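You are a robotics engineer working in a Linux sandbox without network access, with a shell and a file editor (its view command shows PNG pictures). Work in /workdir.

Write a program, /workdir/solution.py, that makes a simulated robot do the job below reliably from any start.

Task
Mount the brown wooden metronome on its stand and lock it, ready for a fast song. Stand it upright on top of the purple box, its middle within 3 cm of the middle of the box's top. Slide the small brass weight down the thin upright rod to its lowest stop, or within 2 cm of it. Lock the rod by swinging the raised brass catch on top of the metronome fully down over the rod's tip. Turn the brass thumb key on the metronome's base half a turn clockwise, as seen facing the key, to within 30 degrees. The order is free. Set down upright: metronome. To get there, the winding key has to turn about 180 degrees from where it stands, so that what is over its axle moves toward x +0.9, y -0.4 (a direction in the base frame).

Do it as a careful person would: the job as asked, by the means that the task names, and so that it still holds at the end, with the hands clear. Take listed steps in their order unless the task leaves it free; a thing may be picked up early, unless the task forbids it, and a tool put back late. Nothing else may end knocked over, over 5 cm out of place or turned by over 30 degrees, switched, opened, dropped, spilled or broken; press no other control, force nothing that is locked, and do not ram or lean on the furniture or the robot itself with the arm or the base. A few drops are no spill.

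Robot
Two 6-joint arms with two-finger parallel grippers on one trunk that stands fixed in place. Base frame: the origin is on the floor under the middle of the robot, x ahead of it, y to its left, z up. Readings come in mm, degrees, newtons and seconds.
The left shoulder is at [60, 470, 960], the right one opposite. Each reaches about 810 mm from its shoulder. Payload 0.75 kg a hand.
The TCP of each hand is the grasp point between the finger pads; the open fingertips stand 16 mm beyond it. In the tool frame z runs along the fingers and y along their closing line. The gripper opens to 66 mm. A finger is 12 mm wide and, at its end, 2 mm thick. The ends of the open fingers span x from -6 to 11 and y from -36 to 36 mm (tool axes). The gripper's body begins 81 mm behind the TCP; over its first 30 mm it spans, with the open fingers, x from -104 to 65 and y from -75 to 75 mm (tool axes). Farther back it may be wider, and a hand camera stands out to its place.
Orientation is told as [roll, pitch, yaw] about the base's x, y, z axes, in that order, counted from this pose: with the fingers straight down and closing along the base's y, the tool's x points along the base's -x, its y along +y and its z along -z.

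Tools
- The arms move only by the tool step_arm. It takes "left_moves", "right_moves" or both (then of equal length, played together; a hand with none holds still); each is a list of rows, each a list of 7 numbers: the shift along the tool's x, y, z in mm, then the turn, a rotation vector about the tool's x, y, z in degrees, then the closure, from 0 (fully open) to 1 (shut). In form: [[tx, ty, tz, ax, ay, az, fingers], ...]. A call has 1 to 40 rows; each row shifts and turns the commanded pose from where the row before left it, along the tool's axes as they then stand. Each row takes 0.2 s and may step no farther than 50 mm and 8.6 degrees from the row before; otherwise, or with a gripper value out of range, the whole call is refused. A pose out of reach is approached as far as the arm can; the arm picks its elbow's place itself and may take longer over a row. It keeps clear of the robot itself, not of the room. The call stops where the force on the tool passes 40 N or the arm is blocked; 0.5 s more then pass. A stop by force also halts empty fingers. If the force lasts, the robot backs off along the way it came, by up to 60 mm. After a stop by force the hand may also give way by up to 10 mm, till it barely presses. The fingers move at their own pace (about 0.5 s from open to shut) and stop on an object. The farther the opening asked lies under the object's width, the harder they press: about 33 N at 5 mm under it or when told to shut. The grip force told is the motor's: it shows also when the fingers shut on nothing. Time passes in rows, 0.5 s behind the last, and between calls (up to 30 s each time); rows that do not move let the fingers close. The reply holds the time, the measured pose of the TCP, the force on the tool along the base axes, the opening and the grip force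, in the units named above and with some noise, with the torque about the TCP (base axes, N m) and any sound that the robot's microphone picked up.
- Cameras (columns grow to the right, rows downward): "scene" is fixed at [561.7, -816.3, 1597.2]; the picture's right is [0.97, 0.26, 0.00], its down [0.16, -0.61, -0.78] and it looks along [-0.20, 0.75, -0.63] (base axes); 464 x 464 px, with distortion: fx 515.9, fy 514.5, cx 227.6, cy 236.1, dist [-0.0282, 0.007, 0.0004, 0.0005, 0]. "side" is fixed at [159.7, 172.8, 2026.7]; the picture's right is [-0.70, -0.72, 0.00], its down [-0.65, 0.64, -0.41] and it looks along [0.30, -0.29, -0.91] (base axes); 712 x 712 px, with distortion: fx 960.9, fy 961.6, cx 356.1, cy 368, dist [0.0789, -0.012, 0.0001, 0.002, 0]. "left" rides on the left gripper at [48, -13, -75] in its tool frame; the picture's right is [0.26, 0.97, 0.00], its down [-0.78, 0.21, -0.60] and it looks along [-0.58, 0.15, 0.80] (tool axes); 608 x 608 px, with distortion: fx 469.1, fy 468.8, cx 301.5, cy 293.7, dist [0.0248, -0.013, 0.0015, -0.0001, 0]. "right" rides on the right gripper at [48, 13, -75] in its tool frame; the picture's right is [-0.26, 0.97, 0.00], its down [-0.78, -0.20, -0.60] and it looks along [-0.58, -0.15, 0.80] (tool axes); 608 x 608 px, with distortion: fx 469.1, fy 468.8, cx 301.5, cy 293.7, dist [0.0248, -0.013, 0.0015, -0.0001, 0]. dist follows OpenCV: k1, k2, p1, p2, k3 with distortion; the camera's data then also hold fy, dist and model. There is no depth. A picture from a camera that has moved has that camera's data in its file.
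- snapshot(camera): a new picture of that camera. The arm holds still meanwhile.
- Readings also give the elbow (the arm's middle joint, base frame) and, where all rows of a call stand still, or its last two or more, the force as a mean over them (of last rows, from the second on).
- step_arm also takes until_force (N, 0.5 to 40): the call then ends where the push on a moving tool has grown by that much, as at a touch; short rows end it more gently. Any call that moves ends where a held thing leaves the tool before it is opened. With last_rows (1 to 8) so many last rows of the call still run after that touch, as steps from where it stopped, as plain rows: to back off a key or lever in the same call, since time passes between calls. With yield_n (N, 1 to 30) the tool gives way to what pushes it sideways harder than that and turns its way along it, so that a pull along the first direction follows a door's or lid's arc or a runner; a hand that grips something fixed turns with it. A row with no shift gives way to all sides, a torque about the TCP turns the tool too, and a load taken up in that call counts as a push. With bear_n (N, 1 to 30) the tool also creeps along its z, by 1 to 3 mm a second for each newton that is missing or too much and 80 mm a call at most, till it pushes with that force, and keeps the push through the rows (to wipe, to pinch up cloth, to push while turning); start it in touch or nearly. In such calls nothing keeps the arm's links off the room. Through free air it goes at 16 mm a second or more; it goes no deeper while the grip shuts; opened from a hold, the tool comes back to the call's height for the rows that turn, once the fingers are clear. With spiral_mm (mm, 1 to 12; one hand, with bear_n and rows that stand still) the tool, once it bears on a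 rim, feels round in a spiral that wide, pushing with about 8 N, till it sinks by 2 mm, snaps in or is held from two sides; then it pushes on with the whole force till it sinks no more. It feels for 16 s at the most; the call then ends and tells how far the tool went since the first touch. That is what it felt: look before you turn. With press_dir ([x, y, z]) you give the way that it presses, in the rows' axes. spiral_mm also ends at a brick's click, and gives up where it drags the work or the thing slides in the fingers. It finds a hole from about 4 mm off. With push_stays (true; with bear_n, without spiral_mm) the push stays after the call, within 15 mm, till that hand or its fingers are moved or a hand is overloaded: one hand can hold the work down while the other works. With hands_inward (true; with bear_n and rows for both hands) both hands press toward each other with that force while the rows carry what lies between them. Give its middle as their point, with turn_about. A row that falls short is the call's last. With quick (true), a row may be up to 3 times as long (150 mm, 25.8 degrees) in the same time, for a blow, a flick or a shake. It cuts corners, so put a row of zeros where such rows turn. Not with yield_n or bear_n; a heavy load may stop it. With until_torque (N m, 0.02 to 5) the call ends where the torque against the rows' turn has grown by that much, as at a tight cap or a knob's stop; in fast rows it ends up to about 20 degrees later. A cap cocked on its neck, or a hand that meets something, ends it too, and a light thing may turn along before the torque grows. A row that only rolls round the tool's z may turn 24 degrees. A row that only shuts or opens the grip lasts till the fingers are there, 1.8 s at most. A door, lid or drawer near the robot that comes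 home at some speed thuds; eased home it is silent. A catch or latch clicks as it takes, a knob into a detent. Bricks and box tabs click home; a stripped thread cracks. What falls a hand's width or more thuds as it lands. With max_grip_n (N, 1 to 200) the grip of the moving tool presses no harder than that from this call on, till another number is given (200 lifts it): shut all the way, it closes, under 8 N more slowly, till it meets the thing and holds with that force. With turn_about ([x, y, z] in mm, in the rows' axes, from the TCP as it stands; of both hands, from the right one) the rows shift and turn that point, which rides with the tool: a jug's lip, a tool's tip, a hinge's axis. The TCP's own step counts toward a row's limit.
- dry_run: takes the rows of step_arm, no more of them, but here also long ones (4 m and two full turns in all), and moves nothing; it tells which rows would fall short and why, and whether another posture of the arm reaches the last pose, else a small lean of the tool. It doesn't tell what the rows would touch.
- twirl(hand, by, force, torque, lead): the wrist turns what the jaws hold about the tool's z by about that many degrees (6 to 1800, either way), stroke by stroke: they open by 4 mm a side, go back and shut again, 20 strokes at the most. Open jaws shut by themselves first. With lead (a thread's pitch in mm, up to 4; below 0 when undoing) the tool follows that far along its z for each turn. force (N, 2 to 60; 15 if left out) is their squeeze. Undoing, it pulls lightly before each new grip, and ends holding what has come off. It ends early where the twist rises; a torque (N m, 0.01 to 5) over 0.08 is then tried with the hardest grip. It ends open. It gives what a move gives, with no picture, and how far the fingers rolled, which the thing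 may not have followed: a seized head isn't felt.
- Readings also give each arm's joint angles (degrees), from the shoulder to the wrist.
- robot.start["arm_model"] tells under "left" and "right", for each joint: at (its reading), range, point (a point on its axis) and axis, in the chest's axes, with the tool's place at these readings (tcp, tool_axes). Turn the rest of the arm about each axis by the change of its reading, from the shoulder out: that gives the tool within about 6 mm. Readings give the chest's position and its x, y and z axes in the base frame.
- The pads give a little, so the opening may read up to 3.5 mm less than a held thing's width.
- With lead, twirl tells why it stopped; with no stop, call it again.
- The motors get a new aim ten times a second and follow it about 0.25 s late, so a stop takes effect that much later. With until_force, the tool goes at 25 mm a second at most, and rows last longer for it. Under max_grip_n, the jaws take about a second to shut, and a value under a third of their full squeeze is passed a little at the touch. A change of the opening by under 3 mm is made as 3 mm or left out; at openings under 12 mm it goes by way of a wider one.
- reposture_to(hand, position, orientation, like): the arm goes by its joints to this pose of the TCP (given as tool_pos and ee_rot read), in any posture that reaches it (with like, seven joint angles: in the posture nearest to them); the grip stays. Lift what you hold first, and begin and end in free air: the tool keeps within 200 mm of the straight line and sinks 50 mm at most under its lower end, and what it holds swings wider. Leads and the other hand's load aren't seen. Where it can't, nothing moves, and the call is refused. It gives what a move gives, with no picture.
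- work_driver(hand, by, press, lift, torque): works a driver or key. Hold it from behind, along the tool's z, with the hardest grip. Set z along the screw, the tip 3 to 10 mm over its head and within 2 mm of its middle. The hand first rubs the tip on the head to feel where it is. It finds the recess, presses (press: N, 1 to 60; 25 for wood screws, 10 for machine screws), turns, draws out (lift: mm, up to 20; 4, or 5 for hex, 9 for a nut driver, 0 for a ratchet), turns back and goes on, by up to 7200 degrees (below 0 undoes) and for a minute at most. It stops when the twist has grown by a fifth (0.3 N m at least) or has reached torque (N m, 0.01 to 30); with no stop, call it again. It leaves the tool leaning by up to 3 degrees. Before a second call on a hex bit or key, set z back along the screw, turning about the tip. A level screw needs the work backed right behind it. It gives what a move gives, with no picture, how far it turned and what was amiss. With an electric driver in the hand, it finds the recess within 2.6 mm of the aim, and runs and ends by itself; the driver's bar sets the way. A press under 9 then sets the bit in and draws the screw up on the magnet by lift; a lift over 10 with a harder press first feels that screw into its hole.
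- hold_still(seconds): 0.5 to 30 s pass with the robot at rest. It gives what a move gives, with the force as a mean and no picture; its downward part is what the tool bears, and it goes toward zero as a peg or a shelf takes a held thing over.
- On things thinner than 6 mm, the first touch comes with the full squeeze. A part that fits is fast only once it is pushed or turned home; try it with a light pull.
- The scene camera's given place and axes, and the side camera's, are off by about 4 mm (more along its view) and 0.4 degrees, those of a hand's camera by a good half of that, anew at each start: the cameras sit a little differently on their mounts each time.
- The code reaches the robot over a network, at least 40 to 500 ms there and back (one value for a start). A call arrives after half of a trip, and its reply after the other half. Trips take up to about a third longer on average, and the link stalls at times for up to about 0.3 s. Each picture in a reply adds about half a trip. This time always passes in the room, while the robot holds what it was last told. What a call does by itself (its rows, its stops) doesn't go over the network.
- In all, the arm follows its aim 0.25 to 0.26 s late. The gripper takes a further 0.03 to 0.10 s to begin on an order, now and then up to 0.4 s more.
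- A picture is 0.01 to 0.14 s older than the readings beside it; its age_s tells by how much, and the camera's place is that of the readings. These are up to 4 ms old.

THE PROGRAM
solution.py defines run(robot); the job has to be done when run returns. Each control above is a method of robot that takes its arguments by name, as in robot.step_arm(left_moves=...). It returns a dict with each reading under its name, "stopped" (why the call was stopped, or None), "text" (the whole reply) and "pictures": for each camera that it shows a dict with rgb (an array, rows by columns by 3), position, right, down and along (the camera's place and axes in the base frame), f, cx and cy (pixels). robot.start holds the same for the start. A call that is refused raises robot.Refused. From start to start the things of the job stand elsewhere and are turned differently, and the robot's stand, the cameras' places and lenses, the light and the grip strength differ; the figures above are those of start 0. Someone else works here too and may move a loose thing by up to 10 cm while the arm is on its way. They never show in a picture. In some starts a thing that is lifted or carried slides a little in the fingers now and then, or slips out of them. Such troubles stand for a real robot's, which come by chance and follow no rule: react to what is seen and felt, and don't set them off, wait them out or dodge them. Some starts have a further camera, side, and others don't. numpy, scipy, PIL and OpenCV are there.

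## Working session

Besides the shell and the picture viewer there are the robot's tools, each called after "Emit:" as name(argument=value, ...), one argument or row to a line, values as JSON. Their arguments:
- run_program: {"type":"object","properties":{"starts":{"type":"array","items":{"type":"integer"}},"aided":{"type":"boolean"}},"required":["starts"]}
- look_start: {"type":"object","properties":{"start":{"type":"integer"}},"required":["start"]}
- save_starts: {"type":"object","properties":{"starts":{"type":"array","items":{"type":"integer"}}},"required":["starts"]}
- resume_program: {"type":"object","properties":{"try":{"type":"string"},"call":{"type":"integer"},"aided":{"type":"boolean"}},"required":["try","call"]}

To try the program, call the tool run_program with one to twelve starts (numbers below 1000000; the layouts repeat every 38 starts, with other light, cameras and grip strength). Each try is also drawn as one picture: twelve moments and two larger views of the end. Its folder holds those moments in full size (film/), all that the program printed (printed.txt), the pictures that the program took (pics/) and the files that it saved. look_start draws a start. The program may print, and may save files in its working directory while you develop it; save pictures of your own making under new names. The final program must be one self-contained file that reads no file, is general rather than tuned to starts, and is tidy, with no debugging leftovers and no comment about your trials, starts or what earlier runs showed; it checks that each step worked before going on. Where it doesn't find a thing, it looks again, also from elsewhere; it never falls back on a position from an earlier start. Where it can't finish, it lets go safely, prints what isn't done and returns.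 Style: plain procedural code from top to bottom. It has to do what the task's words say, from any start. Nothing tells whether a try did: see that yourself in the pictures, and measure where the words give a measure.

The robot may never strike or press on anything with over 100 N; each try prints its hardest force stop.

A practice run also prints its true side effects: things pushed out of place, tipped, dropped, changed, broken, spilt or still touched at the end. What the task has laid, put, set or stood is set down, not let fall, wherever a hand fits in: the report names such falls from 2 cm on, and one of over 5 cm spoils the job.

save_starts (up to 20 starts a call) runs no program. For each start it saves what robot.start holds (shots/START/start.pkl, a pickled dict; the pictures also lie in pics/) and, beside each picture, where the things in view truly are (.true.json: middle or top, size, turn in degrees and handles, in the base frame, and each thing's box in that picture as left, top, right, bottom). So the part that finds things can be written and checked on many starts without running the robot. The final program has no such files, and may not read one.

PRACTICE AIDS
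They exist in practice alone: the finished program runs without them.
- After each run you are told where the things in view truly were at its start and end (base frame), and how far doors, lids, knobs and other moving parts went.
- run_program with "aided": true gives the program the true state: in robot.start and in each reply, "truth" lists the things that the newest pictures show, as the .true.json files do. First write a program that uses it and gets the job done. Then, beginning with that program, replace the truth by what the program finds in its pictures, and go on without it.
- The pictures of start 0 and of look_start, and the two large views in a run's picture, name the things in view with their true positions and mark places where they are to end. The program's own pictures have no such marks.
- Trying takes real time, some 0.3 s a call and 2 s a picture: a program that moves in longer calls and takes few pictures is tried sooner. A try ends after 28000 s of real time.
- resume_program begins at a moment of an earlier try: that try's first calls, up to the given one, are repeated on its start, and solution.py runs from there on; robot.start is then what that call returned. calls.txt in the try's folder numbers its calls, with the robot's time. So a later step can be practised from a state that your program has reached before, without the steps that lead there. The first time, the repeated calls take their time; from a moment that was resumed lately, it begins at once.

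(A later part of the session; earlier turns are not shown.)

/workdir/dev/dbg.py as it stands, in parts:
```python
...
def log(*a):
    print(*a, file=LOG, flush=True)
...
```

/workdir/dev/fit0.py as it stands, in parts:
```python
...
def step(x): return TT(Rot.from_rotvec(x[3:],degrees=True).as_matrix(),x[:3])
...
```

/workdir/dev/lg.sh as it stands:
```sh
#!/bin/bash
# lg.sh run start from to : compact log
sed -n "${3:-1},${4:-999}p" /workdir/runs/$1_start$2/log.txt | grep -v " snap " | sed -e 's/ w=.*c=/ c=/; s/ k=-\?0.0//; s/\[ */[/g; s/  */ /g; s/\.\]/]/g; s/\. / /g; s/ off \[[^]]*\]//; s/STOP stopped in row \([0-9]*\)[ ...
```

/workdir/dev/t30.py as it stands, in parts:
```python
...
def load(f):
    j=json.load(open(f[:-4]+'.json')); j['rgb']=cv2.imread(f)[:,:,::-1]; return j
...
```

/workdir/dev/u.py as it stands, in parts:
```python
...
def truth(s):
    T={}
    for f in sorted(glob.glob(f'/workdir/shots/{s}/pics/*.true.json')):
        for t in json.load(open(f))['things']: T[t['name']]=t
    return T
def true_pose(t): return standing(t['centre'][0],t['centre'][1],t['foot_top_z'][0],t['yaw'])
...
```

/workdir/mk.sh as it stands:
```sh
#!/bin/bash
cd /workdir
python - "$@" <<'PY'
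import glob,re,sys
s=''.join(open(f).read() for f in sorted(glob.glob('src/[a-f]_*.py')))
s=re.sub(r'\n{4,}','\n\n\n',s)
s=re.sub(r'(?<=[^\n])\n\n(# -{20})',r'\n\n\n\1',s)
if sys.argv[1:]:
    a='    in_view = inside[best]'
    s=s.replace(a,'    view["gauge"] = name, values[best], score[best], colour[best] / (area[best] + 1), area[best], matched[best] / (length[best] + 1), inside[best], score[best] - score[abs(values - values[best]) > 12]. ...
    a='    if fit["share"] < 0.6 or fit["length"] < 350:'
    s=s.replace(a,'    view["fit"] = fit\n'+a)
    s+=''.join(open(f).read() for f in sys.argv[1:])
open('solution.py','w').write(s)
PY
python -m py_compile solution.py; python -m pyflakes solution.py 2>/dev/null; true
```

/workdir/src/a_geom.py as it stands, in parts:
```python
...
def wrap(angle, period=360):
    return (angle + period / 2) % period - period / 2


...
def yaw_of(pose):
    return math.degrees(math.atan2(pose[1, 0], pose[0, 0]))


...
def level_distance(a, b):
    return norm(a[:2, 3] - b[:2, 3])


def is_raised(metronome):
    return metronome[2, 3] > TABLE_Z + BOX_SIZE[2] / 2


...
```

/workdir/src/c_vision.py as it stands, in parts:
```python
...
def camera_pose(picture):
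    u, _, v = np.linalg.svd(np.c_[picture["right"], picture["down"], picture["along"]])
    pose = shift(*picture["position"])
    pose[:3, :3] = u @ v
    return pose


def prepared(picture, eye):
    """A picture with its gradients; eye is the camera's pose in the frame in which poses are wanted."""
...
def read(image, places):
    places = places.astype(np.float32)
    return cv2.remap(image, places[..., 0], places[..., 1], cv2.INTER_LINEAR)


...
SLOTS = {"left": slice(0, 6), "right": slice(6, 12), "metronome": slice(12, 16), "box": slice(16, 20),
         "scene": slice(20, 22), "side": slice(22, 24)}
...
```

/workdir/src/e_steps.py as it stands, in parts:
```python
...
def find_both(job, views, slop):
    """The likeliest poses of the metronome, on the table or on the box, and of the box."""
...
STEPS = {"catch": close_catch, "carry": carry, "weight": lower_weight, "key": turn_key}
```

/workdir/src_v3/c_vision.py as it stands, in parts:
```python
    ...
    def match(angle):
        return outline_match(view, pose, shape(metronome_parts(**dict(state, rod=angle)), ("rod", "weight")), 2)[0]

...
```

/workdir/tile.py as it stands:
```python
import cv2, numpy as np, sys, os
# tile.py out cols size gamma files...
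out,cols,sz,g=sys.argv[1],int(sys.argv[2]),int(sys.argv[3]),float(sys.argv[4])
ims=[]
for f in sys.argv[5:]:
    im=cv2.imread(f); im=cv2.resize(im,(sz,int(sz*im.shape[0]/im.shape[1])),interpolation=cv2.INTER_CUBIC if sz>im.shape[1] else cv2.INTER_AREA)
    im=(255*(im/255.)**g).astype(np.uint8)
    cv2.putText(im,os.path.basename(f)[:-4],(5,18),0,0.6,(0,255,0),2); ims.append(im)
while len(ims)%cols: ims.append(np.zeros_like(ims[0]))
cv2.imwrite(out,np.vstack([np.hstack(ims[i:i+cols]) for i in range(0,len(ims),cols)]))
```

```bash
cd /workdir/dev && cat > t39.py <<'EOF'
import glob,re,collections,os
R=collections.defaultdict(list)
for f in sorted(glob.glob('/workdir/runs/0*/log.txt')):
    if int(f.split('/')[-2][:3])<10: continue
    T=open(f).read().split('\nPLAN ')[1:]
    for t in T:
        m=re.match(r'(\w+):[lr](\d+)@(-?\d+)',t)
        if not m: continue
        tilt=max([int(x) for l in t.split('\n') if (g:=re.search(r'gap=(\S+)',l)) and not (m[1]=='carry' and 25<float(g[1])<60) for x in re.findall(r' t(\d+) B',l)] or [0])
        R[m[1],abs(int(m[3])),int(m[2])].append((tilt,'SURVEY' in t,f.split('/')[-2]))
for k in sorted(R): print(k,len(R[k]),'failed',sum(x[1] for x in R[k]),'tilts',[(x[0],x[2].replace('start','')) for x in R[k] if x[0]>1][:6])
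EOF
python t39.py | cut -c1-200
cat > t40.py <<'EOF'
exec(open('u.py').read())
job={"parts":{"weight":153.0,"catch":80.0,"key":0.0}}
for s in range(int(sys.argv[1]),38,2):
    T=truth(s); P=pickle.load(open(f'/workdir/shots/{s}/start.pkl','rb'))['pictures']; out=[]
    for cams in (['scene'],['scene','side']):
        if not all(c in P for c in cams): continue
        f=find_both(job,[prepared(P[c],camera_pose(P[c])) for c in cams],0.2)
        for n,k in (('metronome','metronome'),('box','pedal box')):
            out+= [round(f[n]['score'],2),round(level_distance(f[n]['pose'],true_pose(T[k]))),round(wrap(yaw_of(f[n]['pose'])-T[k]['yaw'],180 if n=='box' else 360))]
    print(s,*out,flush=True)
EOF
export OMP_NUM_THREADS=1; (python t40.py 0 > /tmp/s0.txt & python t40.py 1 > /tmp/s1.txt; wait); sort -n /tmp/s0.txt /tmp/s1.txt | awk '{printf "%s; ", $0} NR%2==0{print ""}'
```

```text
('carry', 0, 0) 31 failed 9 tilts [(29, '013_88')]
('carry', 0, 10) 11 failed 3 tilts [(58, '018_167')]
('carry', 0, 20) 13 failed 0 tilts []
('carry', 0, 30) 10 failed 1 tilts [(92, '017_131'), (104, '018_164')]
('carry', 0, 40) 7 failed 2 tilts [(92, '017_131'), (92, '017_131')]
('carry', 0, 50) 2 failed 2 tilts [(92, '017_131'), (92, '017_131')]
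('carry', 90, 0) 7 failed 2 tilts []
('carry', 90, 10) 5 failed 2 tilts [(92, '017_131'), (10, '022_144')]
('carry', 90, 20) 8 failed 2 tilts [(92, '017_131')]
('carry', 90, 30) 8 failed 0 tilts []
('carry', 90, 40) 6 failed 0 tilts []
('carry', 180, 0) 4 failed 1 tilts [(2, '016_111')]
('carry', 180, 10) 1 failed 0 tilts []
('carry', 180, 20) 5 failed 1 tilts [(14, '025_221')]
('carry', 180, 30) 19 failed 4 tilts [(92, '017_131')]
('carry', 180, 40) 6 failed 2 tilts [(96, '018_153')]
('carry', 180, 50) 1 failed 0 tilts []
('catch', 0, 20) 1 failed 0 tilts []
('catch', 0, 30) 11 failed 0 tilts []
('catch', 0, 40) 11 failed 0 tilts []
('catch', 45, 20) 4 failed 0 tilts []
('catch', 45, 30) 10 failed 0 tilts []
('catch', 45, 40) 7 failed 0 tilts []
('catch', 90, 0) 2 failed 0 tilts []
('catch', 90, 40) 1 failed 0 tilts []
('catch', 135, 20) 3 failed 1 tilts [(6, '025_204')]
('catch', 135, 30) 2 failed 0 tilts []
('catch', 135, 40) 12 failed 0 tilts []
('catch', 180, 40) 6 failed 0 tilts []
('key', 0, 0) 55 failed 0 tilts []
('weight', 0, 10) 36 failed 0 tilts []
('weight', 0, 20) 25 failed 0 tilts []
('weight', 0, 30) 49 failed 1 tilts []
('weight', 0, 37) 2 failed 0 tilts []
0 0.87 9 1 0.86 14 2 0.86 3 0 0.89 2 0; 1 0.82 7 -2 0.92 4 0 0.81 6 -1 0.95 4 0; 
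2 0.87 11 1 0.91 11 1 0.76 13 0 0.86 14 0; 3 0.82 15 2 0.87 15 0 0.74 5 5 0.74 15 0; 
4 0.86 2 -1 0.96 1 0 0.84 1 0 0.95 1 0; 5 0.83 5 0 0.78 3 0 0.84 7 0 0.91 8 0; 
6 0.85 12 1 0.88 13 0 0.84 8 1 0.85 9 0; 7 0.83 11 1 0.74 21 2 0.83 7 1 0.96 6 0; 
8 0.83 4 0 0.84 8 1 0.87 6 -1 0.88 6 1; 9 0.84 4 -1 0.89 4 1 0.83 4 -1 0.93 5 0; 
10 0.84 5 0 0.87 8 -1 0.85 6 0 0.92 7 -1; 11 0.78 6 0 0.94 5 -1 0.82 6 0 0.93 5 -1; 
12 0.9 4 1 0.93 4 0 0.89 2 0 0.93 2 0; 13 0.86 4 1 0.94 4 0 0.86 4 0 0.93 4 0; 
14 0.78 5 4 0.89 6 2 0.78 4 2 0.93 3 1; 15 0.81 2 0 0.9 2 0 0.86 4 0 0.93 4 -1; 
16 0.88 10 0 0.84 18 1 0.88 6 0 0.89 9 1; 17 0.88 5 1 0.94 6 -1 0.88 3 0 0.93 5 -1; 
18 0.81 8 2 0.89 9 0 0.82 3 1 0.95 3 0; 19 0.84 6 0 0.92 5 0 0.83 4 0 0.83 5 0; 
20 0.84 7 1 0.93 5 0 0.83 5 0 0.92 5 -1; 21 0.82 3 0 0.91 2 0 0.83 1 0 0.93 0 0; 
22 0.86 1 0 0.91 5 -1 0.86 1 0 0.93 2 0; 23 0.81 12 -2 0.91 9 0 0.84 5 -1 0.94 3 0; 
24 0.81 10 0 0.91 6 -1 0.83 8 0 0.92 5 -1; 25 0.81 12 0 0.91 15 0 0.87 5 0 0.93 8 0; 
26 0.83 3 -2 0.84 4 -1 0.85 1 0 0.9 0 0; 27 0.82 6 4 0.91 5 0 0.83 1 0 0.92 1 0; 
28 0.85 8 -1 0.84 12 -2 0.8 4 1 0.8 6 0; 29 0.85 16 -1 0.83 8 0 0.86 8 0 0.94 4 -1; 
30 0.89 6 0 0.94 7 0 0.87 4 -1 0.94 3 0; 31 0.84 9 -2 0.95 7 0 0.85 7 -1 0.95 7 0; 
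32 0.78 0 -1 0.91 1 -1 0.78 1 0 0.9 2 -1; 33 0.61 5 0 0.83 13 1 0.78 0 1 0.85 6 0; 
34 0.76 12 0 0.93 11 -1 0.82 3 0 0.94 5 0; 35 0.76 4 -2 0.85 2 -1 0.85 3 -1 0.93 3 -1; 
36 0.85 6 0 0.9 6 0 0.87 5 -1 0.93 5 0; 37 0.83 5 -2 0.76 6 0 0.83 4 -1 0.83 3 0; 
```

```bash
cd /workdir && n=0; for d in runs/0*; do [ -d $d/pics ] && ls $d/pics/000_scene.png >/dev/null 2>&1 && ! ls $d/pics/000_side.png >/dev/null 2>&1 && n=$((n+1)); done; echo "runs without side: $n"; cat > dev/emu.py <<'EOF'

_new_job, _survey, _carry = new_job, survey, carry
EMU = {}
def new_job(robot):
    job = _new_job(robot)
    EMU["rng"] = np.random.default_rng(int(np.asarray(robot.start["pictures"]["scene"]["rgb"]).sum()))
    job["cameras"] = ["scene"]
    return job
def nudge(job, name):
    a = EMU["rng"].uniform(0, 2 * math.pi)
    d = np.array([90 * math.cos(a), 90 * math.sin(a), 0, EMU["rng"].uniform(-20, 20)])
    job["mean"][SLOTS[name]] += d
    log("PLAN EMU", name, d.round())
def survey(job):
    ok = _survey(job)
    if "m" not in EMU:
        EMU["m"] = 1; nudge(job, "metronome")
    return ok
def carry(job, step):
    if "b" not in EMU and is_raised(step["goal"]):
        EMU["b"] = 1; nudge(job, "box")
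    return _carry(job, step)
STEPS["carry"] = carry
EOF
./mk.sh dev/dbg.py dev/emu.py
```

```text
runs without side: 0
```

Emit:
run_program(
  starts=[224,225,226,227,228,229,230,231],
  aided=true,
)

```text
start 224: the program ran to its end; ended at 244 s after 101 calls; force stops 0; side effects: none; picture: runs/029_start224/film.png
truly, at the start (base frame, mm): metronome middle [384.0, -115.0, 993.0], turned -116.0 degrees; pedal box middle [431.0, 95.0, 912.0], turned 43.0 degrees; metronome weight middle [359.0, -103.0, 1033.0], slid to 45.0 (shut 0.0, open 90.0); metronome catch middle [369.0, -108.0, 1119.0], turned to 80.0 degrees (shut 0.0, open 80.0); winding key middle [317.0, -110.0, 910.0], turned to -0.0 degrees (shut 0.0, open 360.0); metronome pendulum middle [360.0, -103.0, 1018.0], turned to 0.0 degrees (shut -28.0, open 28.0)
truly, at the end (base frame, mm): metronome middle [440.0, 119.0, 1057.0], turned -74.0 degrees; pedal box middle [434.0, 116.0, 912.0], turned 50.0 degrees; metronome weight middle [413.0, 111.0, 1053.0], slid to -0.0 (shut 0.0, open 90.0); metronome catch middle [414.0, 112.0, 1164.0], turned to -0.0 degrees (shut 0.0, open 80.0); winding key middle [386.0, 78.0, 975.0], turned to 179.3 degrees (shut 0.0, open 360.0); metronome pendulum middle [414.0, 111.0, 1083.0], turned to 0.4 degrees (shut -28.0, open 28.0)
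truly, parts that move: metronome weight slides from 0 (shut) to 90 (open) mm: 45 at the start, -0 to 45 on the way, -0 at the end; metronome catch turns from 0 (shut) to 80 (open) degrees: 80 at the start, -0 to 80 on the way, -0 at the end; winding key turns from 0 (shut) to 360 (open) degrees: -0 at the start, -0.1 to 179.3 on the way, 179.3 at the end; metronome pendulum turns from -28 (shut) to 28 (open) degrees: 0 at the start, -0.4 to 0.4 on the way, 0.4 at the end
The catch step did not work; looking again.
The carry step did not work; looking again.
Done.

start 225: the program ran to its end; ended at 213 s after 98 calls; force stops 0; side effects: none; picture: runs/029_start225/film.png
truly, at the start (base frame, mm): metronome middle [464.0, -33.0, 993.0], turned 81.0 degrees; pedal box middle [616.0, 11.0, 912.0], turned 150.0 degrees; metronome weight middle [491.0, -37.0, 1033.0], slid to 45.0 (shut 0.0, open 90.0); metronome catch middle [480.0, -36.0, 1119.0], turned to 80.0 degrees (shut 0.0, open 80.0); winding key middle [529.0, -18.0, 910.0], turned to -0.0 degrees (shut 0.0, open 360.0)
truly, at the end (base frame, mm): metronome middle [619.0, 10.0, 1057.0], turned -38.0 degrees; pedal box middle [616.0, 11.0, 912.0], turned 150.0 degrees; metronome weight middle [602.0, -12.0, 1053.0], slid to -0.0 (shut 0.0, open 90.0); metronome catch middle [603.0, -11.0, 1164.0], turned to -0.0 degrees (shut 0.0, open 80.0); winding key middle [600.0, -54.0, 975.0], turned to 180.0 degrees (shut 0.0, open 360.0)
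truly, parts that move: metronome weight slides from 0 (shut) to 90 (open) mm: 45 at the start, -0 to 45 on the way, -0 at the end; metronome catch turns from 0 (shut) to 80 (open) degrees: 80 at the start, -0 to 80 on the way, -0 at the end; winding key turns from 0 (shut) to 360 (open) degrees: -0 at the start, -0 to 180 on the way, 180 at the end; metronome pendulum turns from -28 (shut) to 28 (open) degrees: 0 at the start, -0.4 to 0.4 on the way, 0.4 at the end
The catch step did not work; looking again.
Done.

start 226: the program ran to its end; ended at 357 s after 137 calls; force stops 0; side effects: none; picture: runs/029_start226/film.png
truly, at the start (base frame, mm): metronome middle [433.0, -51.0, 993.0], turned 37.0 degrees; pedal box middle [649.0, 123.0, 912.0], turned 97.0 degrees; metronome weight middle [450.0, -73.0, 1033.0], slid to 45.0 (shut 0.0, open 90.0); metronome catch middle [443.0, -64.0, 1119.0], turned to 80.0 degrees (shut 0.0, open 80.0); winding key middle [490.0, -86.0, 910.0], turned to -0.0 degrees (shut 0.0, open 360.0); metronome pendulum middle [449.0, -73.0, 1018.0], turned to 0.0 degrees (shut -28.0, open 28.0)
truly, at the end (base frame, mm): metronome middle [649.0, 124.0, 1057.0], turned -95.0 degrees; pedal box middle [649.0, 123.0, 912.0], turned 97.0 degrees; metronome weight middle [621.0, 126.0, 1053.0], slid to -0.0 (shut 0.0, open 90.0); metronome catch middle [622.0, 126.0, 1164.0], turned to -0.0 degrees (shut 0.0, open 80.0); winding key middle [584.0, 105.0, 975.0], turned to 179.6 degrees (shut 0.0, open 360.0)
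truly, parts that move: metronome weight slides from 0 (shut) to 90 (open) mm: 45 at the start, -0 to 45 on the way, -0 at the end; metronome catch turns from 0 (shut) to 80 (open) degrees: 80 at the start, -0 to 80 on the way, -0 at the end; winding key turns from 0 (shut) to 360 (open) degrees: -0 at the start, -0 to 179.6 on the way, 179.6 at the end; metronome pendulum turns from -28 (shut) to 28 (open) degrees: 0 at the start, -0.4 to 0.4 on the way, 0.4 at the end
The catch step did not work; looking again.
The metronome slipped from the hand.
The carry step did not work; looking again.
Done.

start 227: the program ran to its end; ended at 265 s after 118 calls; force stops 1, the hardest at 40 N; side effects: none; picture: runs/029_start227/film.png
truly, at the start (base frame, mm): metronome middle [372.0, -130.0, 993.0], turned 164.0 degrees; pedal box middle [587.0, -52.0, 912.0], turned 138.0 degrees; metronome weight middle [380.0, -103.0, 1033.0], slid to 45.0 (shut 0.0, open 90.0); metronome catch middle [377.0, -114.0, 1119.0], turned to 80.0 degrees (shut 0.0, open 80.0); winding key middle [365.0, -63.0, 910.0], turned to -0.0 degrees (shut 0.0, open 360.0); metronome pendulum middle [380.0, -104.0, 1018.0], turned to 0.0 degrees (shut -28.0, open 28.0)
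truly, at the end (base frame, mm): metronome middle [588.0, -54.0, 1057.0], turned -151.0 degrees; pedal box middle [587.0, -52.0, 912.0], turned 138.0 degrees; metronome weight middle [574.0, -30.0, 1053.0], slid to -0.0 (shut 0.0, open 90.0); metronome catch middle [575.0, -31.0, 1164.0], turned to -0.0 degrees (shut 0.0, open 80.0); winding key middle [536.0, -12.0, 975.0], turned to 178.8 degrees (shut 0.0, open 360.0)
truly, parts that move: metronome weight slides from 0 (shut) to 90 (open) mm: 45 at the start, -0 to 45 on the way, -0 at the end; metronome catch turns from 0 (shut) to 80 (open) degrees: 80 at the start, -0 to 80 on the way, -0 at the end; winding key turns from 0 (shut) to 360 (open) degrees: -0 at the start, -0 to 178.8 on the way, 178.8 at the end; metronome pendulum turns from -28 (shut) to 28 (open) degrees: 0 at the start, -0.4 to 0.4 on the way, 0.4 at the end
The catch step did not work; looking again.
The carry step did not work; looking again.
Done.

start 228: the program ran to its end; ended at 217 s after 75 calls; force stops 0; side effects: none; picture: runs/029_start228/film.png
truly, at the start (base frame, mm): metronome middle [545.0, -210.0, 993.0], turned -22.0 degrees; pedal box middle [467.0, 118.0, 912.0], turned 158.0 degrees; metronome weight middle [534.0, -236.0, 1033.0], slid to 45.0 (shut 0.0, open 90.0); metronome catch middle [539.0, -225.0, 1119.0], turned to 80.0 degrees (shut 0.0, open 80.0); winding key middle [545.0, -277.0, 910.0], turned to -0.0 degrees (shut 0.0, open 360.0); metronome pendulum middle [535.0, -235.0, 1018.0], turned to 0.0 degrees (shut -28.0, open 28.0)
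truly, at the end (base frame, mm): metronome middle [467.0, 120.0, 1057.0], turned -21.0 degrees; pedal box middle [467.0, 118.0, 912.0], turned 158.0 degrees; metronome weight middle [457.0, 93.0, 1053.0], slid to -0.0 (shut 0.0, open 90.0); metronome catch middle [457.0, 95.0, 1164.0], turned to -0.0 degrees (shut 0.0, open 80.0); winding key middle [468.0, 53.0, 975.0], turned to 184.6 degrees (shut 0.0, open 360.0); metronome pendulum middle [458.0, 94.0, 1083.0], turned to 0.4 degrees (shut -28.0, open 28.0)
truly, parts that move: metronome weight slides from 0 (shut) to 90 (open) mm: 45 at the start, -0 to 45 on the way, -0 at the end; metronome catch turns from 0 (shut) to 80 (open) degrees: 80 at the start, -0 to 80 on the way, -0 at the end; winding key turns from 0 (shut) to 360 (open) degrees: -0 at the start, -0 to 184.6 on the way, 184.6 at the end; metronome pendulum turns from -28 (shut) to 28 (open) degrees: 0 at the start, -0.2 to 0.4 on the way, 0.4 at the end
The catch step did not work; looking again.
Done.

start 229: the program ran to its end; ended at 216 s after 95 calls; force stops 0; side effects: none; picture: runs/029_start229/film.png
truly, at the start (base frame, mm): metronome middle [473.0, -122.0, 993.0], turned 128.0 degrees; pedal box middle [532.0, 164.0, 912.0], turned 23.0 degrees; metronome weight middle [495.0, -105.0, 1033.0], slid to 45.0 (shut 0.0, open 90.0); metronome catch middle [486.0, -112.0, 1119.0], turned to 80.0 degrees (shut 0.0, open 80.0); winding key middle [506.0, -64.0, 910.0], turned to -0.0 degrees (shut 0.0, open 360.0); metronome pendulum middle [494.0, -105.0, 1018.0], turned to 0.0 degrees (shut -28.0, open 28.0)
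truly, at the end (base frame, mm): metronome middle [535.0, 161.0, 1057.0], turned -156.0 degrees; pedal box middle [532.0, 164.0, 912.0], turned 23.0 degrees; metronome weight middle [523.0, 186.0, 1053.0], slid to -0.0 (shut 0.0, open 90.0); metronome catch middle [524.0, 185.0, 1164.0], turned to -0.0 degrees (shut 0.0, open 80.0); winding key middle [487.0, 207.0, 975.0], turned to 179.6 degrees (shut 0.0, open 360.0); metronome pendulum middle [524.0, 185.0, 1083.0], turned to 0.4 degrees (shut -28.0, open 28.0)
truly, parts that move: metronome weight slides from 0 (shut) to 90 (open) mm: 45 at the start, -0 to 45 on the way, -0 at the end; metronome catch turns from 0 (shut) to 80 (open) degrees: 80 at the start, -0 to 80 on the way, -0 at the end; winding key turns from 0 (shut) to 360 (open) degrees: -0 at the start, -0 to 179.6 on the way, 179.6 at the end; metronome pendulum turns from -28 (shut) to 28 (open) degrees: 0 at the start, -0.3 to 0.4 on the way, 0.4 at the end
The catch step did not work; looking again.
Done.

start 230: the program ran to its end; ended at 276 s after 119 calls; force stops 0; side effects: none; picture: runs/029_start230/film.png
truly, at the start (base frame, mm): metronome middle [459.0, 6.0, 993.0], turned -99.0 degrees; pedal box middle [625.0, -15.0, 912.0], turned 19.0 degrees; metronome weight middle [431.0, 10.0, 1033.0], slid to 45.0 (shut 0.0, open 90.0); metronome catch middle [443.0, 9.0, 1119.0], turned to 80.0 degrees (shut 0.0, open 80.0); winding key middle [394.0, -9.0, 910.0], turned to -0.0 degrees (shut 0.0, open 360.0)
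truly, at the end (base frame, mm): metronome middle [630.0, -11.0, 1057.0], turned -117.0 degrees; pedal box middle [625.0, -15.0, 912.0], turned 19.0 degrees; metronome weight middle [604.0, 2.0, 1053.0], slid to -0.0 (shut 0.0, open 90.0); metronome catch middle [605.0, 2.0, 1164.0], turned to -0.0 degrees (shut 0.0, open 80.0); winding key middle [563.0, -5.0, 975.0], turned to 179.8 degrees (shut 0.0, open 360.0)
truly, parts that move: metronome weight slides from 0 (shut) to 90 (open) mm: 45 at the start, -0 to 45 on the way, -0 at the end; metronome catch turns from 0 (shut) to 80 (open) degrees: 80 at the start, -0 to 80 on the way, -0 at the end; winding key turns from 0 (shut) to 360 (open) degrees: -0 at the start, -0 to 179.8 on the way, 179.8 at the end; metronome pendulum turns from -28 (shut) to 28 (open) degrees: 0 at the start, -0.4 to 0.4 on the way, 0.4 at the end
The catch step did not work; looking again.
The metronome slipped from the hand.
The carry step did not work; looking again.
Done.

start 231: the program ran to its end; ended at 175 s after 76 calls; force stops 0; side effects: none; picture: runs/029_start231/film.png
truly, at the start (base frame, mm): metronome middle [491.0, -171.0, 993.0], turned 120.0 degrees; pedal box middle [452.0, -13.0, 912.0], turned -88.0 degrees; metronome weight middle [515.0, -157.0, 1033.0], slid to 45.0 (shut 0.0, open 90.0); metronome catch middle [505.0, -163.0, 1119.0], turned to 80.0 degrees (shut 0.0, open 80.0); winding key middle [532.0, -118.0, 910.0], turned to -0.0 degrees (shut 0.0, open 360.0); metronome pendulum middle [514.0, -157.0, 1018.0], turned to 0.0 degrees (shut -28.0, open 28.0)
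truly, at the end (base frame, mm): metronome middle [458.0, -15.0, 1057.0], turned 180.0 degrees; pedal box middle [452.0, -13.0, 912.0], turned -88.0 degrees; metronome weight middle [457.0, 13.0, 1053.0], slid to -0.0 (shut 0.0, open 90.0); metronome catch middle [458.0, 12.0, 1164.0], turned to -0.0 degrees (shut 0.0, open 80.0); winding key middle [433.0, 47.0, 975.0], turned to 179.6 degrees (shut 0.0, open 360.0)
truly, parts that move: metronome weight slides from 0 (shut) to 90 (open) mm: 45 at the start, -0 to 45 on the way, -0 at the end; metronome catch turns from 0 (shut) to 80 (open) degrees: 80 at the start, -0 to 80 on the way, -0 at the end; winding key turns from 0 (shut) to 360 (open) degrees: -0 at the start, -0.3 to 179.6 on the way, 179.6 at the end; metronome pendulum turns from -28 (shut) to 28 (open) degrees: 0 at the start, -0.3 to 0.4 on the way, 0.4 at the end
The catch step did not work; looking again.
Done.
```

```bash
cd /workdir && python dev/sm.py '029*' | cut -c1-230; echo; W=140 dev/lg.sh 029 224 | sed -n '22,58p'; echo; W=140 dev/lg.sh 029 227 | grep -B7 -A7 STOP
```

```text
029_224 L34 101 off 7 z1057  t0 w=-0.0 c=-0.0 k=179.3 p=0.4 | S #4sight0.40/561 S #31B[ 3 21] #34dz7.1 S S S
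029_225 L35 98 off 3 z1057  t0 w=-0.0 c=-0.0 k=180.0 p=0.4 | S #4sight0.55/770 S #46MOVED
029_226 L36 137 off 1 z1057  t0 w=-0.0 c=-0.0 k=179.6 p=0.4 | S #4sight0.39/906 S #52left #52sl37.5 #53left #53dz15.1F S #84MOVED
029_227 L37 118 off 2 z1057  t0 w=-0.0 c=-0.0 k=178.8 p=0.4 | S #4sight0.43/545 S #23MOVED #37sl35 #40dz-25.9F #44dz-28.9F #46sl32 #47stop #49sl0 #58MOVED S
029_228 L0 75 off 2 z1057  t0 w=-0.0 c=-0.0 k=184.6 p=0.4 | S #4sight0.34/947 S #23MOVED
029_229 L1 95 off 4 z1057  t0 w=-0.0 c=-0.0 k=179.6 p=0.4 | S #4sight0.50/550 S #32dz9.1 #44MOVED
029_230 L2 119 off 6 z1057  t0 w=-0.0 c=-0.0 k=179.8 p=0.4 | S S S #10sight0.55/963 S S S S #59left #59sl0F S
029_231 L3 76 off 6 z1057  t0 w=-0.0 c=-0.0 k=179.6 p=0.4 | S #4sight0.27/407 S #23MOVED

sight #18 0.80/1379 change [0.3 -0.1 -0.1 0.1 -0 -0.1] at [387 -116 880 -118]
 #19 r 6r f=[4 14 2] gap=65.9 z=1081 q=[82 -18 119 -52 63 82] | M [384 -115 993] y-116 t0 B [431 95] c=-0.0 p=-0.0 
PLAN carry:r20@0->box[436 92]-43(0.6) weight:r30@0(1.0) key:r0@0(1.0) | M [384 -115 993] y-116 t0 B [431 95] c=-0.0 p=-0.0
PLAN EMU box [28 86 0 13]
 #20 r 8r f=[0 -22 -1] gap=65.9 z=1026 q=[88 36 69 -64 107 113] | M [384 -115 993] y-116 t0 B [431 95] c=-0.0 p=-0.0 
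sight #21 0.89/1840 change [2.1 -1.7 2.7 0.6 0.7 0.5] at [386 -116 880 -117]
 #22 r 8r f=[3 22 -1] gap=65.9 z=1052 q=[81 29 76 -68 99 111] | M [384 -115 993] y-116 t0 B [431 95] c=-0.0 p=-0.0 
sight #23 0.87/1959 change [1.2 0.9 1.2 -0 0.1 0.2] at [386 -116 880 -117]
compare #24 scB0.61! scM0.90 err [32 84] [3 -1] cams [5 -7 0 0]
 #25 r 6r f=[4 20 -1] gap=65.9 z=1074 q=[76 25 78 -69 96 107] | M [384 -115 993] y-116 t0 B [431 95] c=-0.0 p=-0.0 
 #26 r 2r f=[0 -1 -8] gap=65.9 z=1080 q=[76 25 77 -69 96 107] | M [384 -115 993] y-116 t0 B [431 95] c=-0.0 p=-0.0 
 #27 r 2r f=[3 14 1] gap=65.9 z=1077 q=[76 25 78 -69 96 107] | M [384 -115 993] y-116 t0 B [431 95] c=-0.0 p=-0.0 
 #28 r 5r f=[6 21 0] gap=65.9 z=1077 q=[72 24 80 -70 92 106] | M [384 -115 993] y-116 t0 B [431 95] c=-0.0 p=-0.0 
 #29 r 2r f=[4 17 0] gap=47.4 z=1077 q=[72 24 80 -70 92 106] | M [384 -116 993] y-116 t0 B [431 95] c=-0.0 p=-0.3 
 #30 r 4r f=[1 3 -13] gap=47.4 z=1098 q=[72 23 77 -70 94 102] | M [383 -116 1013] y-116 t0 B [431 95] c=-0.0 p=-0.3 
held True slide 0 mark -110 zerr 0.9 room 85
 #31 r 11r f=[-8 -22 -9] gap=46.6 z=1115 q=[72 27 67 -71 69 86] | M [409 -9 1029] y-88 t5 B [434 116] c=-0.0 p=-0.4 
held True slide 1.9 mark -110 zerr 6.7 room -14
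held True slide 1.9 mark -110 zerr 6.7 room -14
 #32 r 10r f=[3 13 13] gap=46.6 z=1085 q=[72 27 74 -76 66 95] | M [410 -10 999] y-88 t7 B [434 116] c=-0.0 p=-0.4 
 #33 r 6r f=[3 11 15] gap=46.6 z=1084 q=[72 27 75 -77 66 97] | M [409 -11 999] y-88 t7 B [434 116] c=-0.0 p=-0.4 
 #34 r 2r f=[-1 4 9] gap=46.6 z=1084 q=[72 27 76 -78 66 97] | M [410 -10 999] y-88 t7 B [434 116] c=-0.0 p=-0.4 
set_down True dz 7.1
 #35 r 2r f=[0 -2 0] gap=65.5 z=1084 q=[72 27 76 -78 66 97] | M [398 -14 993] y-92 t0 B [434 116] c=0.0 p=-0.4 
 #36 r 17r f=[2 5 3] gap=65.5 z=1033 q=[87 24 88 -75 77 110] | M [398 -14 993] y-92 t0 B [434 116] c=0.0 p=-0.4 
 #37 r 2r f=[1 4 3] gap=65.5 z=1033 q=[87 24 88 -75 77 110] | M [398 -14 993] y-92 t0 B [434 116] c=0.0 p=-0.4 
sight #38 0.86/1803 moved change [9 -28.4 0.6 0 -0.2 -5.3] at [403 -15 880 -93]
compare #39 scB0.32! scM0.85 err [29 63] [4 -1] cams [5 -7 0 0]
 #40 r 24r f=[2 2 -8] gap=65.5 z=1159 q=[1 -20 91 -2 108 0] | M [398 -14 993] y-92 t0 B [434 116] c=0.0 p=-0.4 
SURVEY 0.2 metronome 0.86 [408 -22 880] -92 box 0.51 [451 115 880] 48 | M [398 -14 993] y-92 t0 B [434 116] c=0.0 p=-0.4
 #42 l 9r f=[-6 9 -21] gap=65.9 z=1290 q=[46 -6 51 -8 116 16] | M [398 -14 993] y-92 t0 B [434 116] c=0.0 p=-0.4 
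 #43 r 9r f=[-7 -11 -22] gap=65.5 z=1290 q=[46 -5 50 -8 116 16] | M [398 -14 993] y-92 t0 B [434 116] c=0.0 p=-0.4 
SURVEY 0.2 metronome 0.84 [408 -23 880] -94 box 0.01 [614 339 880] 88 | M [398 -14 993] y-92 t0 B [434 116] c=0.0 p=-0.4
SURVEY 2 metronome 0.46 [556 334 880] 93 box 0.56 [483 101 880] 53 | M [398 -14 993] y-92 t0 B [434 116] c=0.0 p=-0.4
compare #45 scB0.04! scM0.84 err [49 -15] [5 -1] cams [5 -7 0 0]
PLAN carry:l10@0->box[483 101]-76(0.9) weight:l30@0(1.0) key:r0@0(1.0) | M [398 -14 993] y-92 t0 B [434 116] c=0.0 p=-0.4
 #46 r 9r f=[13 1 10] gap=65.5 z=1159 q=[1 -19 90 -1 108 1] | M [398 -14 993] y-92 t0 B [434 116] c=0.0 p=-0.4 

compare #41 scB0.21! scM0.80! err [2 -4] [5 -5] cams [4 6 0 0]
 #42 r 5r f=[-25 -12 -16] gap=54.8 z=1162 q=[28 29 53 47 42 -54] | M [583 -51 1080] y-120 t1 B [587 -52] c=-0.0 p=-0.1 
 #43 r 3r f=[28 15 2] gap=54.8 z=1159 q=[28 28 56 49 40 -56] | M [583 -52 1077] y-120 t1 B [587 -52] c=-0.0 p=-0.1 
 #44 r 4r f=[-5 -1 -3] gap=54.8 z=1142 q=[28 29 58 51 39 -59] | M [586 -52 1060] y-120 t1 B [587 -52] c=-0.0 p=-0.2 
set_down False dz -28.9
 #45 r 6r f=[-27 -14 -17] gap=54.8 z=1179 q=[28 30 48 44 44 -50] | M [586 -54 1098] y-121 t1 B [587 -52] c=-0.0 p=-0.2 
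held True slide 32 mark 2 zerr -26.4 room -109
 #47 r 22r f=[-22 -11 -13] gap=54.8 z=1167 q=[30 27 54 38 40 -44] | M [578 -57 1085] y-125 t4 B [587 -52] c=-0.0 p=-0.4 STOP4 force
 #48 r 22r f=[-2 -12 -8] gap=54.8 z=1152 q=[74 8 88 -70 88 92] | M [371 -129 1076] y163 t2 B [587 -52] c=-0.0 p=0.4 
held True slide 0 mark 2 zerr 2.3 room 49
compare #50 scB0.79 scM0.79 err [2 -3] [3 -1] cams [4 5 0 0]
 #51 r 20r f=[-2 2 3] gap=54.8 z=1070 q=[73 12 98 -72 83 106] | M [376 -127 994] y164 t1 B [587 -52] c=-0.0 p=0.4 
 #52 r 5r f=[2 7 13] gap=54.8 z=1070 q=[73 12 99 -73 83 106] | M [377 -127 994] y164 t1 B [587 -52] c=-0.0 p=0.4 
 #53 r 2r f=[-4 -2 5] gap=54.8 z=1070 q=[73 12 99 -73 83 106] | M [377 -127 994] y164 t1 B [587 -52] c=-0.0 p=0.4 
set_down True dz 2.3
```

```bash
cd /workdir && grep -hE "^(SURVEY|compare|PLAN)" runs/029_start230/log.txt | sed 's/|.*M \[/| M [/; s/ w=.*//; s/  */ /g' | cut -c1-170; echo; grep -hE "^(SURVEY|compare)" runs/029_start224/log.txt | sed 's/|.*M \[/| M [/; s/ w=.*//; s/  */ /g' | cut -c1-150 | tail -6; echo; grep -hE "^held|snap right" runs/029_start227/log.txt | sed -n '5,16p' | tr '\n' ';'; echo; cat runs/0{16,17,18,22,25}*/log.txt | grep ^compare | grep -oE "s[ci]B[0-9.]+!?" | awk '{c=substr($0,1,2); s=substr($0,4,3); f=(index($0,"!")>0); n[c" "s" "f]++} END{for(k in n) print k,n[k]}' | sort | tr '\n' ';'
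cd dev; python - <<'EOF'
exec(open('u.py').read())
d='/workdir/runs/029_start227'
snaps=[int(l.split()[0][1:]) for l in open(d+'/log.txt') if ' snap ' in l]
files=sorted(f for f in glob.glob(d+'/pics/*.png') if not os.path.basename(f).startswith('000'))
sel=[f for n,f in zip(snaps,files) if 30<=n<=49 and 'right' in f]
d='/workdir/runs/029_start230'; s230=sorted(glob.glob(d+'/pics/*scene.png'))
d='/workdir/runs/029_start224'; s224=sorted(glob.glob(d+'/pics/*scene.png'))
print(sel,[os.path.basename(f) for f in s230+s224])
os.system('python /workdir/tile.py /tmp/a.png 4 345 0.7 '+' '.join(sel[:4]+s230[1:3]+[s224[3],s224[5]]))
EOF
```

```text
SURVEY 0.2 metronome 0.82 [457. 10. 880.] -102 box 0.50 [628. -11. 880.] 20 | M [459 6 993] y-99 t0 B [625 -15]
SURVEY 0.2 metronome 0.82 [459. 12. 880.] -96 box 0.00 [558. 411. 880.] 89 | M [459 6 993] y-99 t0 B [625 -15]
SURVEY 2 metronome 0.71 [450. -12. 880.] -99 box 0.57 [583. -18. 880.] 109 | M [459 6 993] y-99 t0 B [625 -15]
compare #7 scB0.03! scM0.84 err [-42. -3.] [1. 4.] cams [0. 0. 0. 0.]
PLAN EMU metronome [-82. 37. 0. -10.]
PLAN catch:l40@0(1.0) | M [459 6 993] y-99 t0 B [625 -15]
SURVEY 0.2 metronome 0.83 [458. 10. 880.] -102 box 0.49 [628. -11. 880.] 20 | M [459 6 993] y-99 t0 B [625 -15]
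SURVEY 0.2 metronome 0.83 [460. 11. 880.] -96 box 0.01 [543. 387. 880.] 59 | M [459 6 993] y-99 t0 B [625 -15]
SURVEY 2 metronome 0.71 [451. -14. 880.] -99 box 0.55 [582. -17. 880.] 110 | M [459 6 993] y-99 t0 B [625 -15]
SURVEY 2 metronome 0.39 [643. 31. 945.] -46 box 0.74 [621. -44. 880.] 20 | M [459 6 993] y-99 t0 B [625 -15]
compare #17 scB0.01! scM0.82 err [ -4. -29.] [-1. 6.] cams [0. 0. 0. 0.]
PLAN catch:l20@0(0.8) | M [459 6 993] y-99 t0 B [625 -15]
PLAN carry:l20@0->tab[420. 11.]-83(0.9) carry:r10@0->box[621. -44.]-68(0.9) weight:r20@0(0.9) key:r0@0(1.0) | M [459 6 993] y-99 t0 B [625 -15]
compare #35 scB0.91 scM0.56 err [ 8. -3.] [4. 3.] cams [-4. 2. 0. 0.]
compare #41 scB0.90 scM0.24! err [ 7. -3.] [5. 4.] cams [-4. 2. 0. 0.]
compare #49 scB0.91 scM0.75 err [ 6. -4.] [ 2. -0.] cams [-2. 3. 0. 0.]
PLAN carry:r0@0->box[631. -19.]-70(0.7) weight:r10@0(0.9) key:r0@0(1.0) | M [414 7 993] y-84 t0 B [625 -15]
PLAN EMU box [-41. -80. 0. 7.]
compare #55 scB0.51! scM0.74 err [-33. -83.] [ 4. -0.] cams [-4. 2. 0. 0.]
SURVEY 0.2 metronome 0.74 [420. 6. 880.] -85 box 0.55 [624. 2. 880.] 25 | M [417 3 993] y-85 t0 B [625 -15]
compare #65 scB0.57 scM0.74 err [ 4. 13.] [8. 0.] cams [-4. 2. 0. 0.]
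PLAN carry:l0@0->box[629. -2.]-116(0.5) weight:l10@0(0.9) key:l0@0(1.0) | M [417 3 993] y-85 t0 B [625 -15]
compare #70 scB0.91 scM0.69 err [6. 5.] [5. 2.] cams [-4. 2. 0. 0.]
compare #80 scB0.12! scM0.32! err [6. 5.] [1. 1.] cams [-4. 2. 0. 0.]
compare #88 scB0.02! scM0.84 err [6. 5.] [ 5. -1.] cams [-3. 2. 0. 0.]
PLAN weight:l10@0(0.7) key:l0@0(1.0) | M [ 628 -10 1057] y-116 t0 B [625 -15]
PLAN key:l0@0(1.0) | M [ 628 -10 1057] y-116 t0 B [625 -15]
PLAN weight:l10@0(0.7) | M [ 630 -11 1057] y-117 t0 B [625 -15]

SURVEY 0.2 metronome 0.84 [408. -23. 880.] -94 box 0.01 [614. 339. 880.] 88 | M [398 -14 993] y-92 t0 B [434 116]
SURVEY 2 metronome 0.46 [556. 334. 880.] 93 box 0.56 [483. 101. 880.] 53 | M [398 -14 993] y-92 t0 B [434 116]
compare #45 scB0.04! scM0.84 err [ 49. -15.] [ 5. -1.] cams [ 5. -7. 0. 0.]
compare #51 scB0.89 scM0.87 err [ 6. -1.] [ 4. -3.] cams [ 5. -6. 0. 0.]
compare #58 scB0.48! scM0.63 err [ 6. -0.] [2. 0.] cams [ 5. -6. 0. 0.]
compare #66 scB0.63 scM0.84 err [ 3. -2.] [ 3. -1.] cams [ 6. -7. 0. 0.]

  #20 snap right;  #22 snap right;  #26 snap right;  #28 snap right;  #33 snap right;  #35 snap right;held True slide 0 mark 2 zerr -0.1 room 52;  #37 snap right;held True slide 35 mark 2 zerr -30.9 room -106;  #46 snap right;held True slide 32 mark 2 zerr -26.4 room -109;  #49 snap right;
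sc 0.0 1 1;sc 0.2 1 1;sc 0.3 1 2;sc 0.4 1 5;sc 0.5 0 11;sc 0.5 1 5;sc 0.6 0 37;sc 0.6 1 4;sc 0.7 0 19;sc 0.7 1 2;sc 0.8 0 81;sc 0.9 0 117;si 0.0 1 3;si 0.1 1 4;si 0.2 1 2;si 0.3 1 5;si 0.4 1 8;si 0.5 0 12;si 0.5 1 2;si 0.6 0 21;si 0.6 1 1;si 0.7 0 15;si 0.8 0 63;si 0.9 0 149;['/workdir/runs/029_start227/pics/042_right.png', '/workdir/runs/029_start227/pics/044_right.png', '/workdir/runs/029_start227/pics/047_right.png', '/workdir/runs/029_start227/pics/057_right.png', '/workdir/runs/029_start227/pics/061_right.png'] ['000_scene.png', '001_scene.png', '007_scene.png', '015_scene.png', '019_scene.png', '046_scene.png', '053_scene.png', '062_scene.png', '070_scene.png', '082_scene.png', '088_scene.png', '099_scene.png', '108_scene.png', '000_scene.png', '001_scene.png', '008_scene.png', '031_scene.png', '050_scene.png', '053_scene.png', '057_scene.png', '066_scene.png', '074_scene.png', '083_scene.png']
```

View /tmp/a.png

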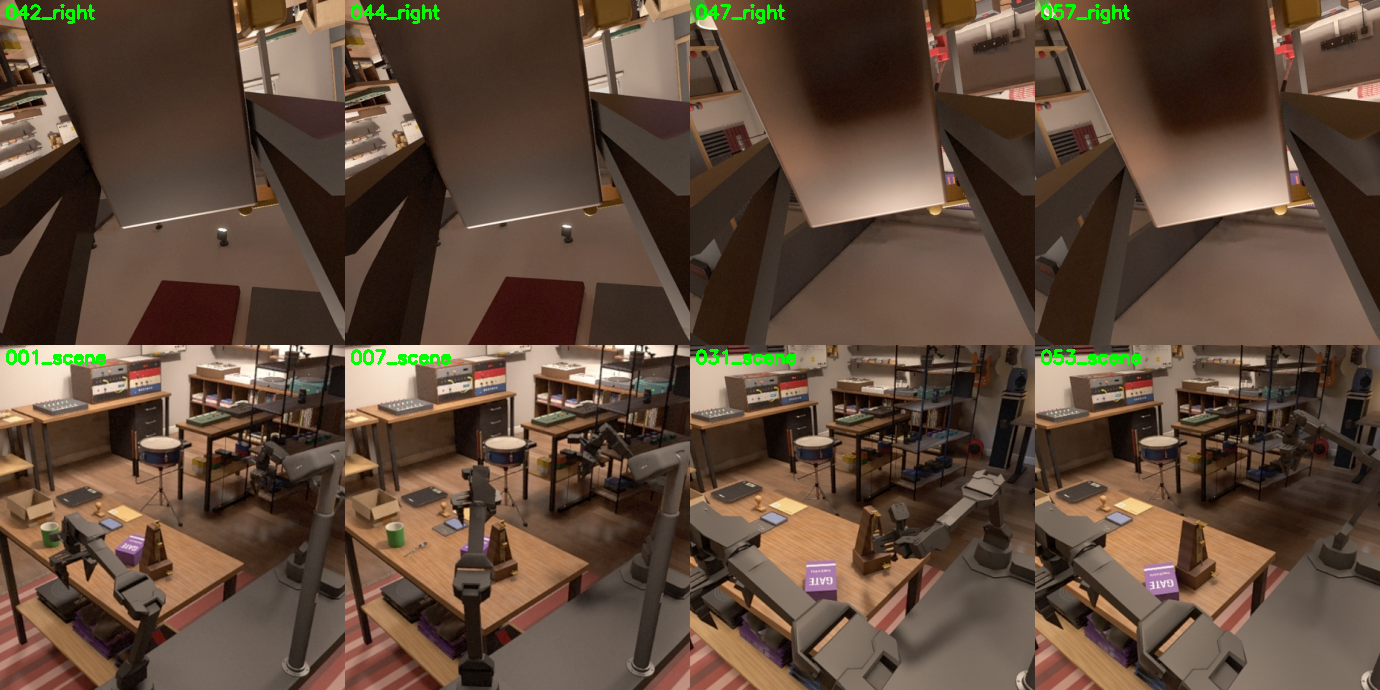

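```bash
cd /workdir; ls; ls src dev; wc -l src/*; cat mk.sh
```

```text
__pycache__
crop.py
dev
final_v1.py.txt
lay.py
mk.sh
mont.py
pics
runs
shots
solution.py
src
src_right
src_v1
src_v2
src_v3
src_v4
start0
tile.py
dev:
a0.txt
a1.txt
dbg.py
e1.py
e10.py
e2.py
e3.py
e4.py
e5.py
e6.py
e7.py
e8.py
e9.py
emu.py
fit0.py
gs.py
init0.pkl
init1.pkl
init2.pkl
kin.py
lg.sh
looks0.pkl
looks1.pkl
mot0.py
o0.txt
o1.txt
poses.pkl
probe.py
rep0.pkl
rep1.pkl
sl.py
sm.py
t1.py
t10.py
t11.py
t12.py
t13.py
t14.py
t15.py
t16.py
t17.py
t18.py
t19.py
t2.py
t20.py
t21.py
t22.py
t23.py
t24.py
t25.py
t26.py
t27.py
t28.py
t29.py
t3.py
t30.py
t31.py
t32.py
t33.py
t34.py
t35.py
t36.py
t37.py
t38.py
t39.py
t4.py
t40.py
t5.py
t6.py
t7.py
t8.py
t9.py
u.py
vis0.py

src:
a_geom.py
b_motion.py
c_vision.py
d_plan.py
e_steps.py
f_run.py
   93 src/a_geom.py
  243 src/b_motion.py
  461 src/c_vision.py
  201 src/d_plan.py
  376 src/e_steps.py
   30 src/f_run.py
 1404 total
#!/bin/bash
cd /workdir
python - "$@" <<'PY'
import glob,re,sys
s=''.join(open(f).read() for f in sorted(glob.glob('src/[a-f]_*.py')))
s=re.sub(r'\n{4,}','\n\n\n',s)
s=re.sub(r'(?<=[^\n])\n\n(# -{20})',r'\n\n\n\1',s)
if sys.argv[1:]:
    a='    in_view = inside[best]'
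    s=s.replace(a,'    view["gauge"] = name, values[best], score[best], colour[best] / (area[best] + 1), area[best], matched[best] / (length[best] + 1), inside[best], score[best] - score[abs(values - values[best]) > 12].max()\n'+a)
    a='    if fit["share"] < 0.6 or fit["length"] < 350:'
    s=s.replace(a,'    view["fit"] = fit\n'+a)
    s+=''.join(open(f).read() for f in sys.argv[1:])
open('solution.py','w').write(s)
PY
python -m py_compile solution.py; python -m pyflakes solution.py 2>/dev/null; true
```

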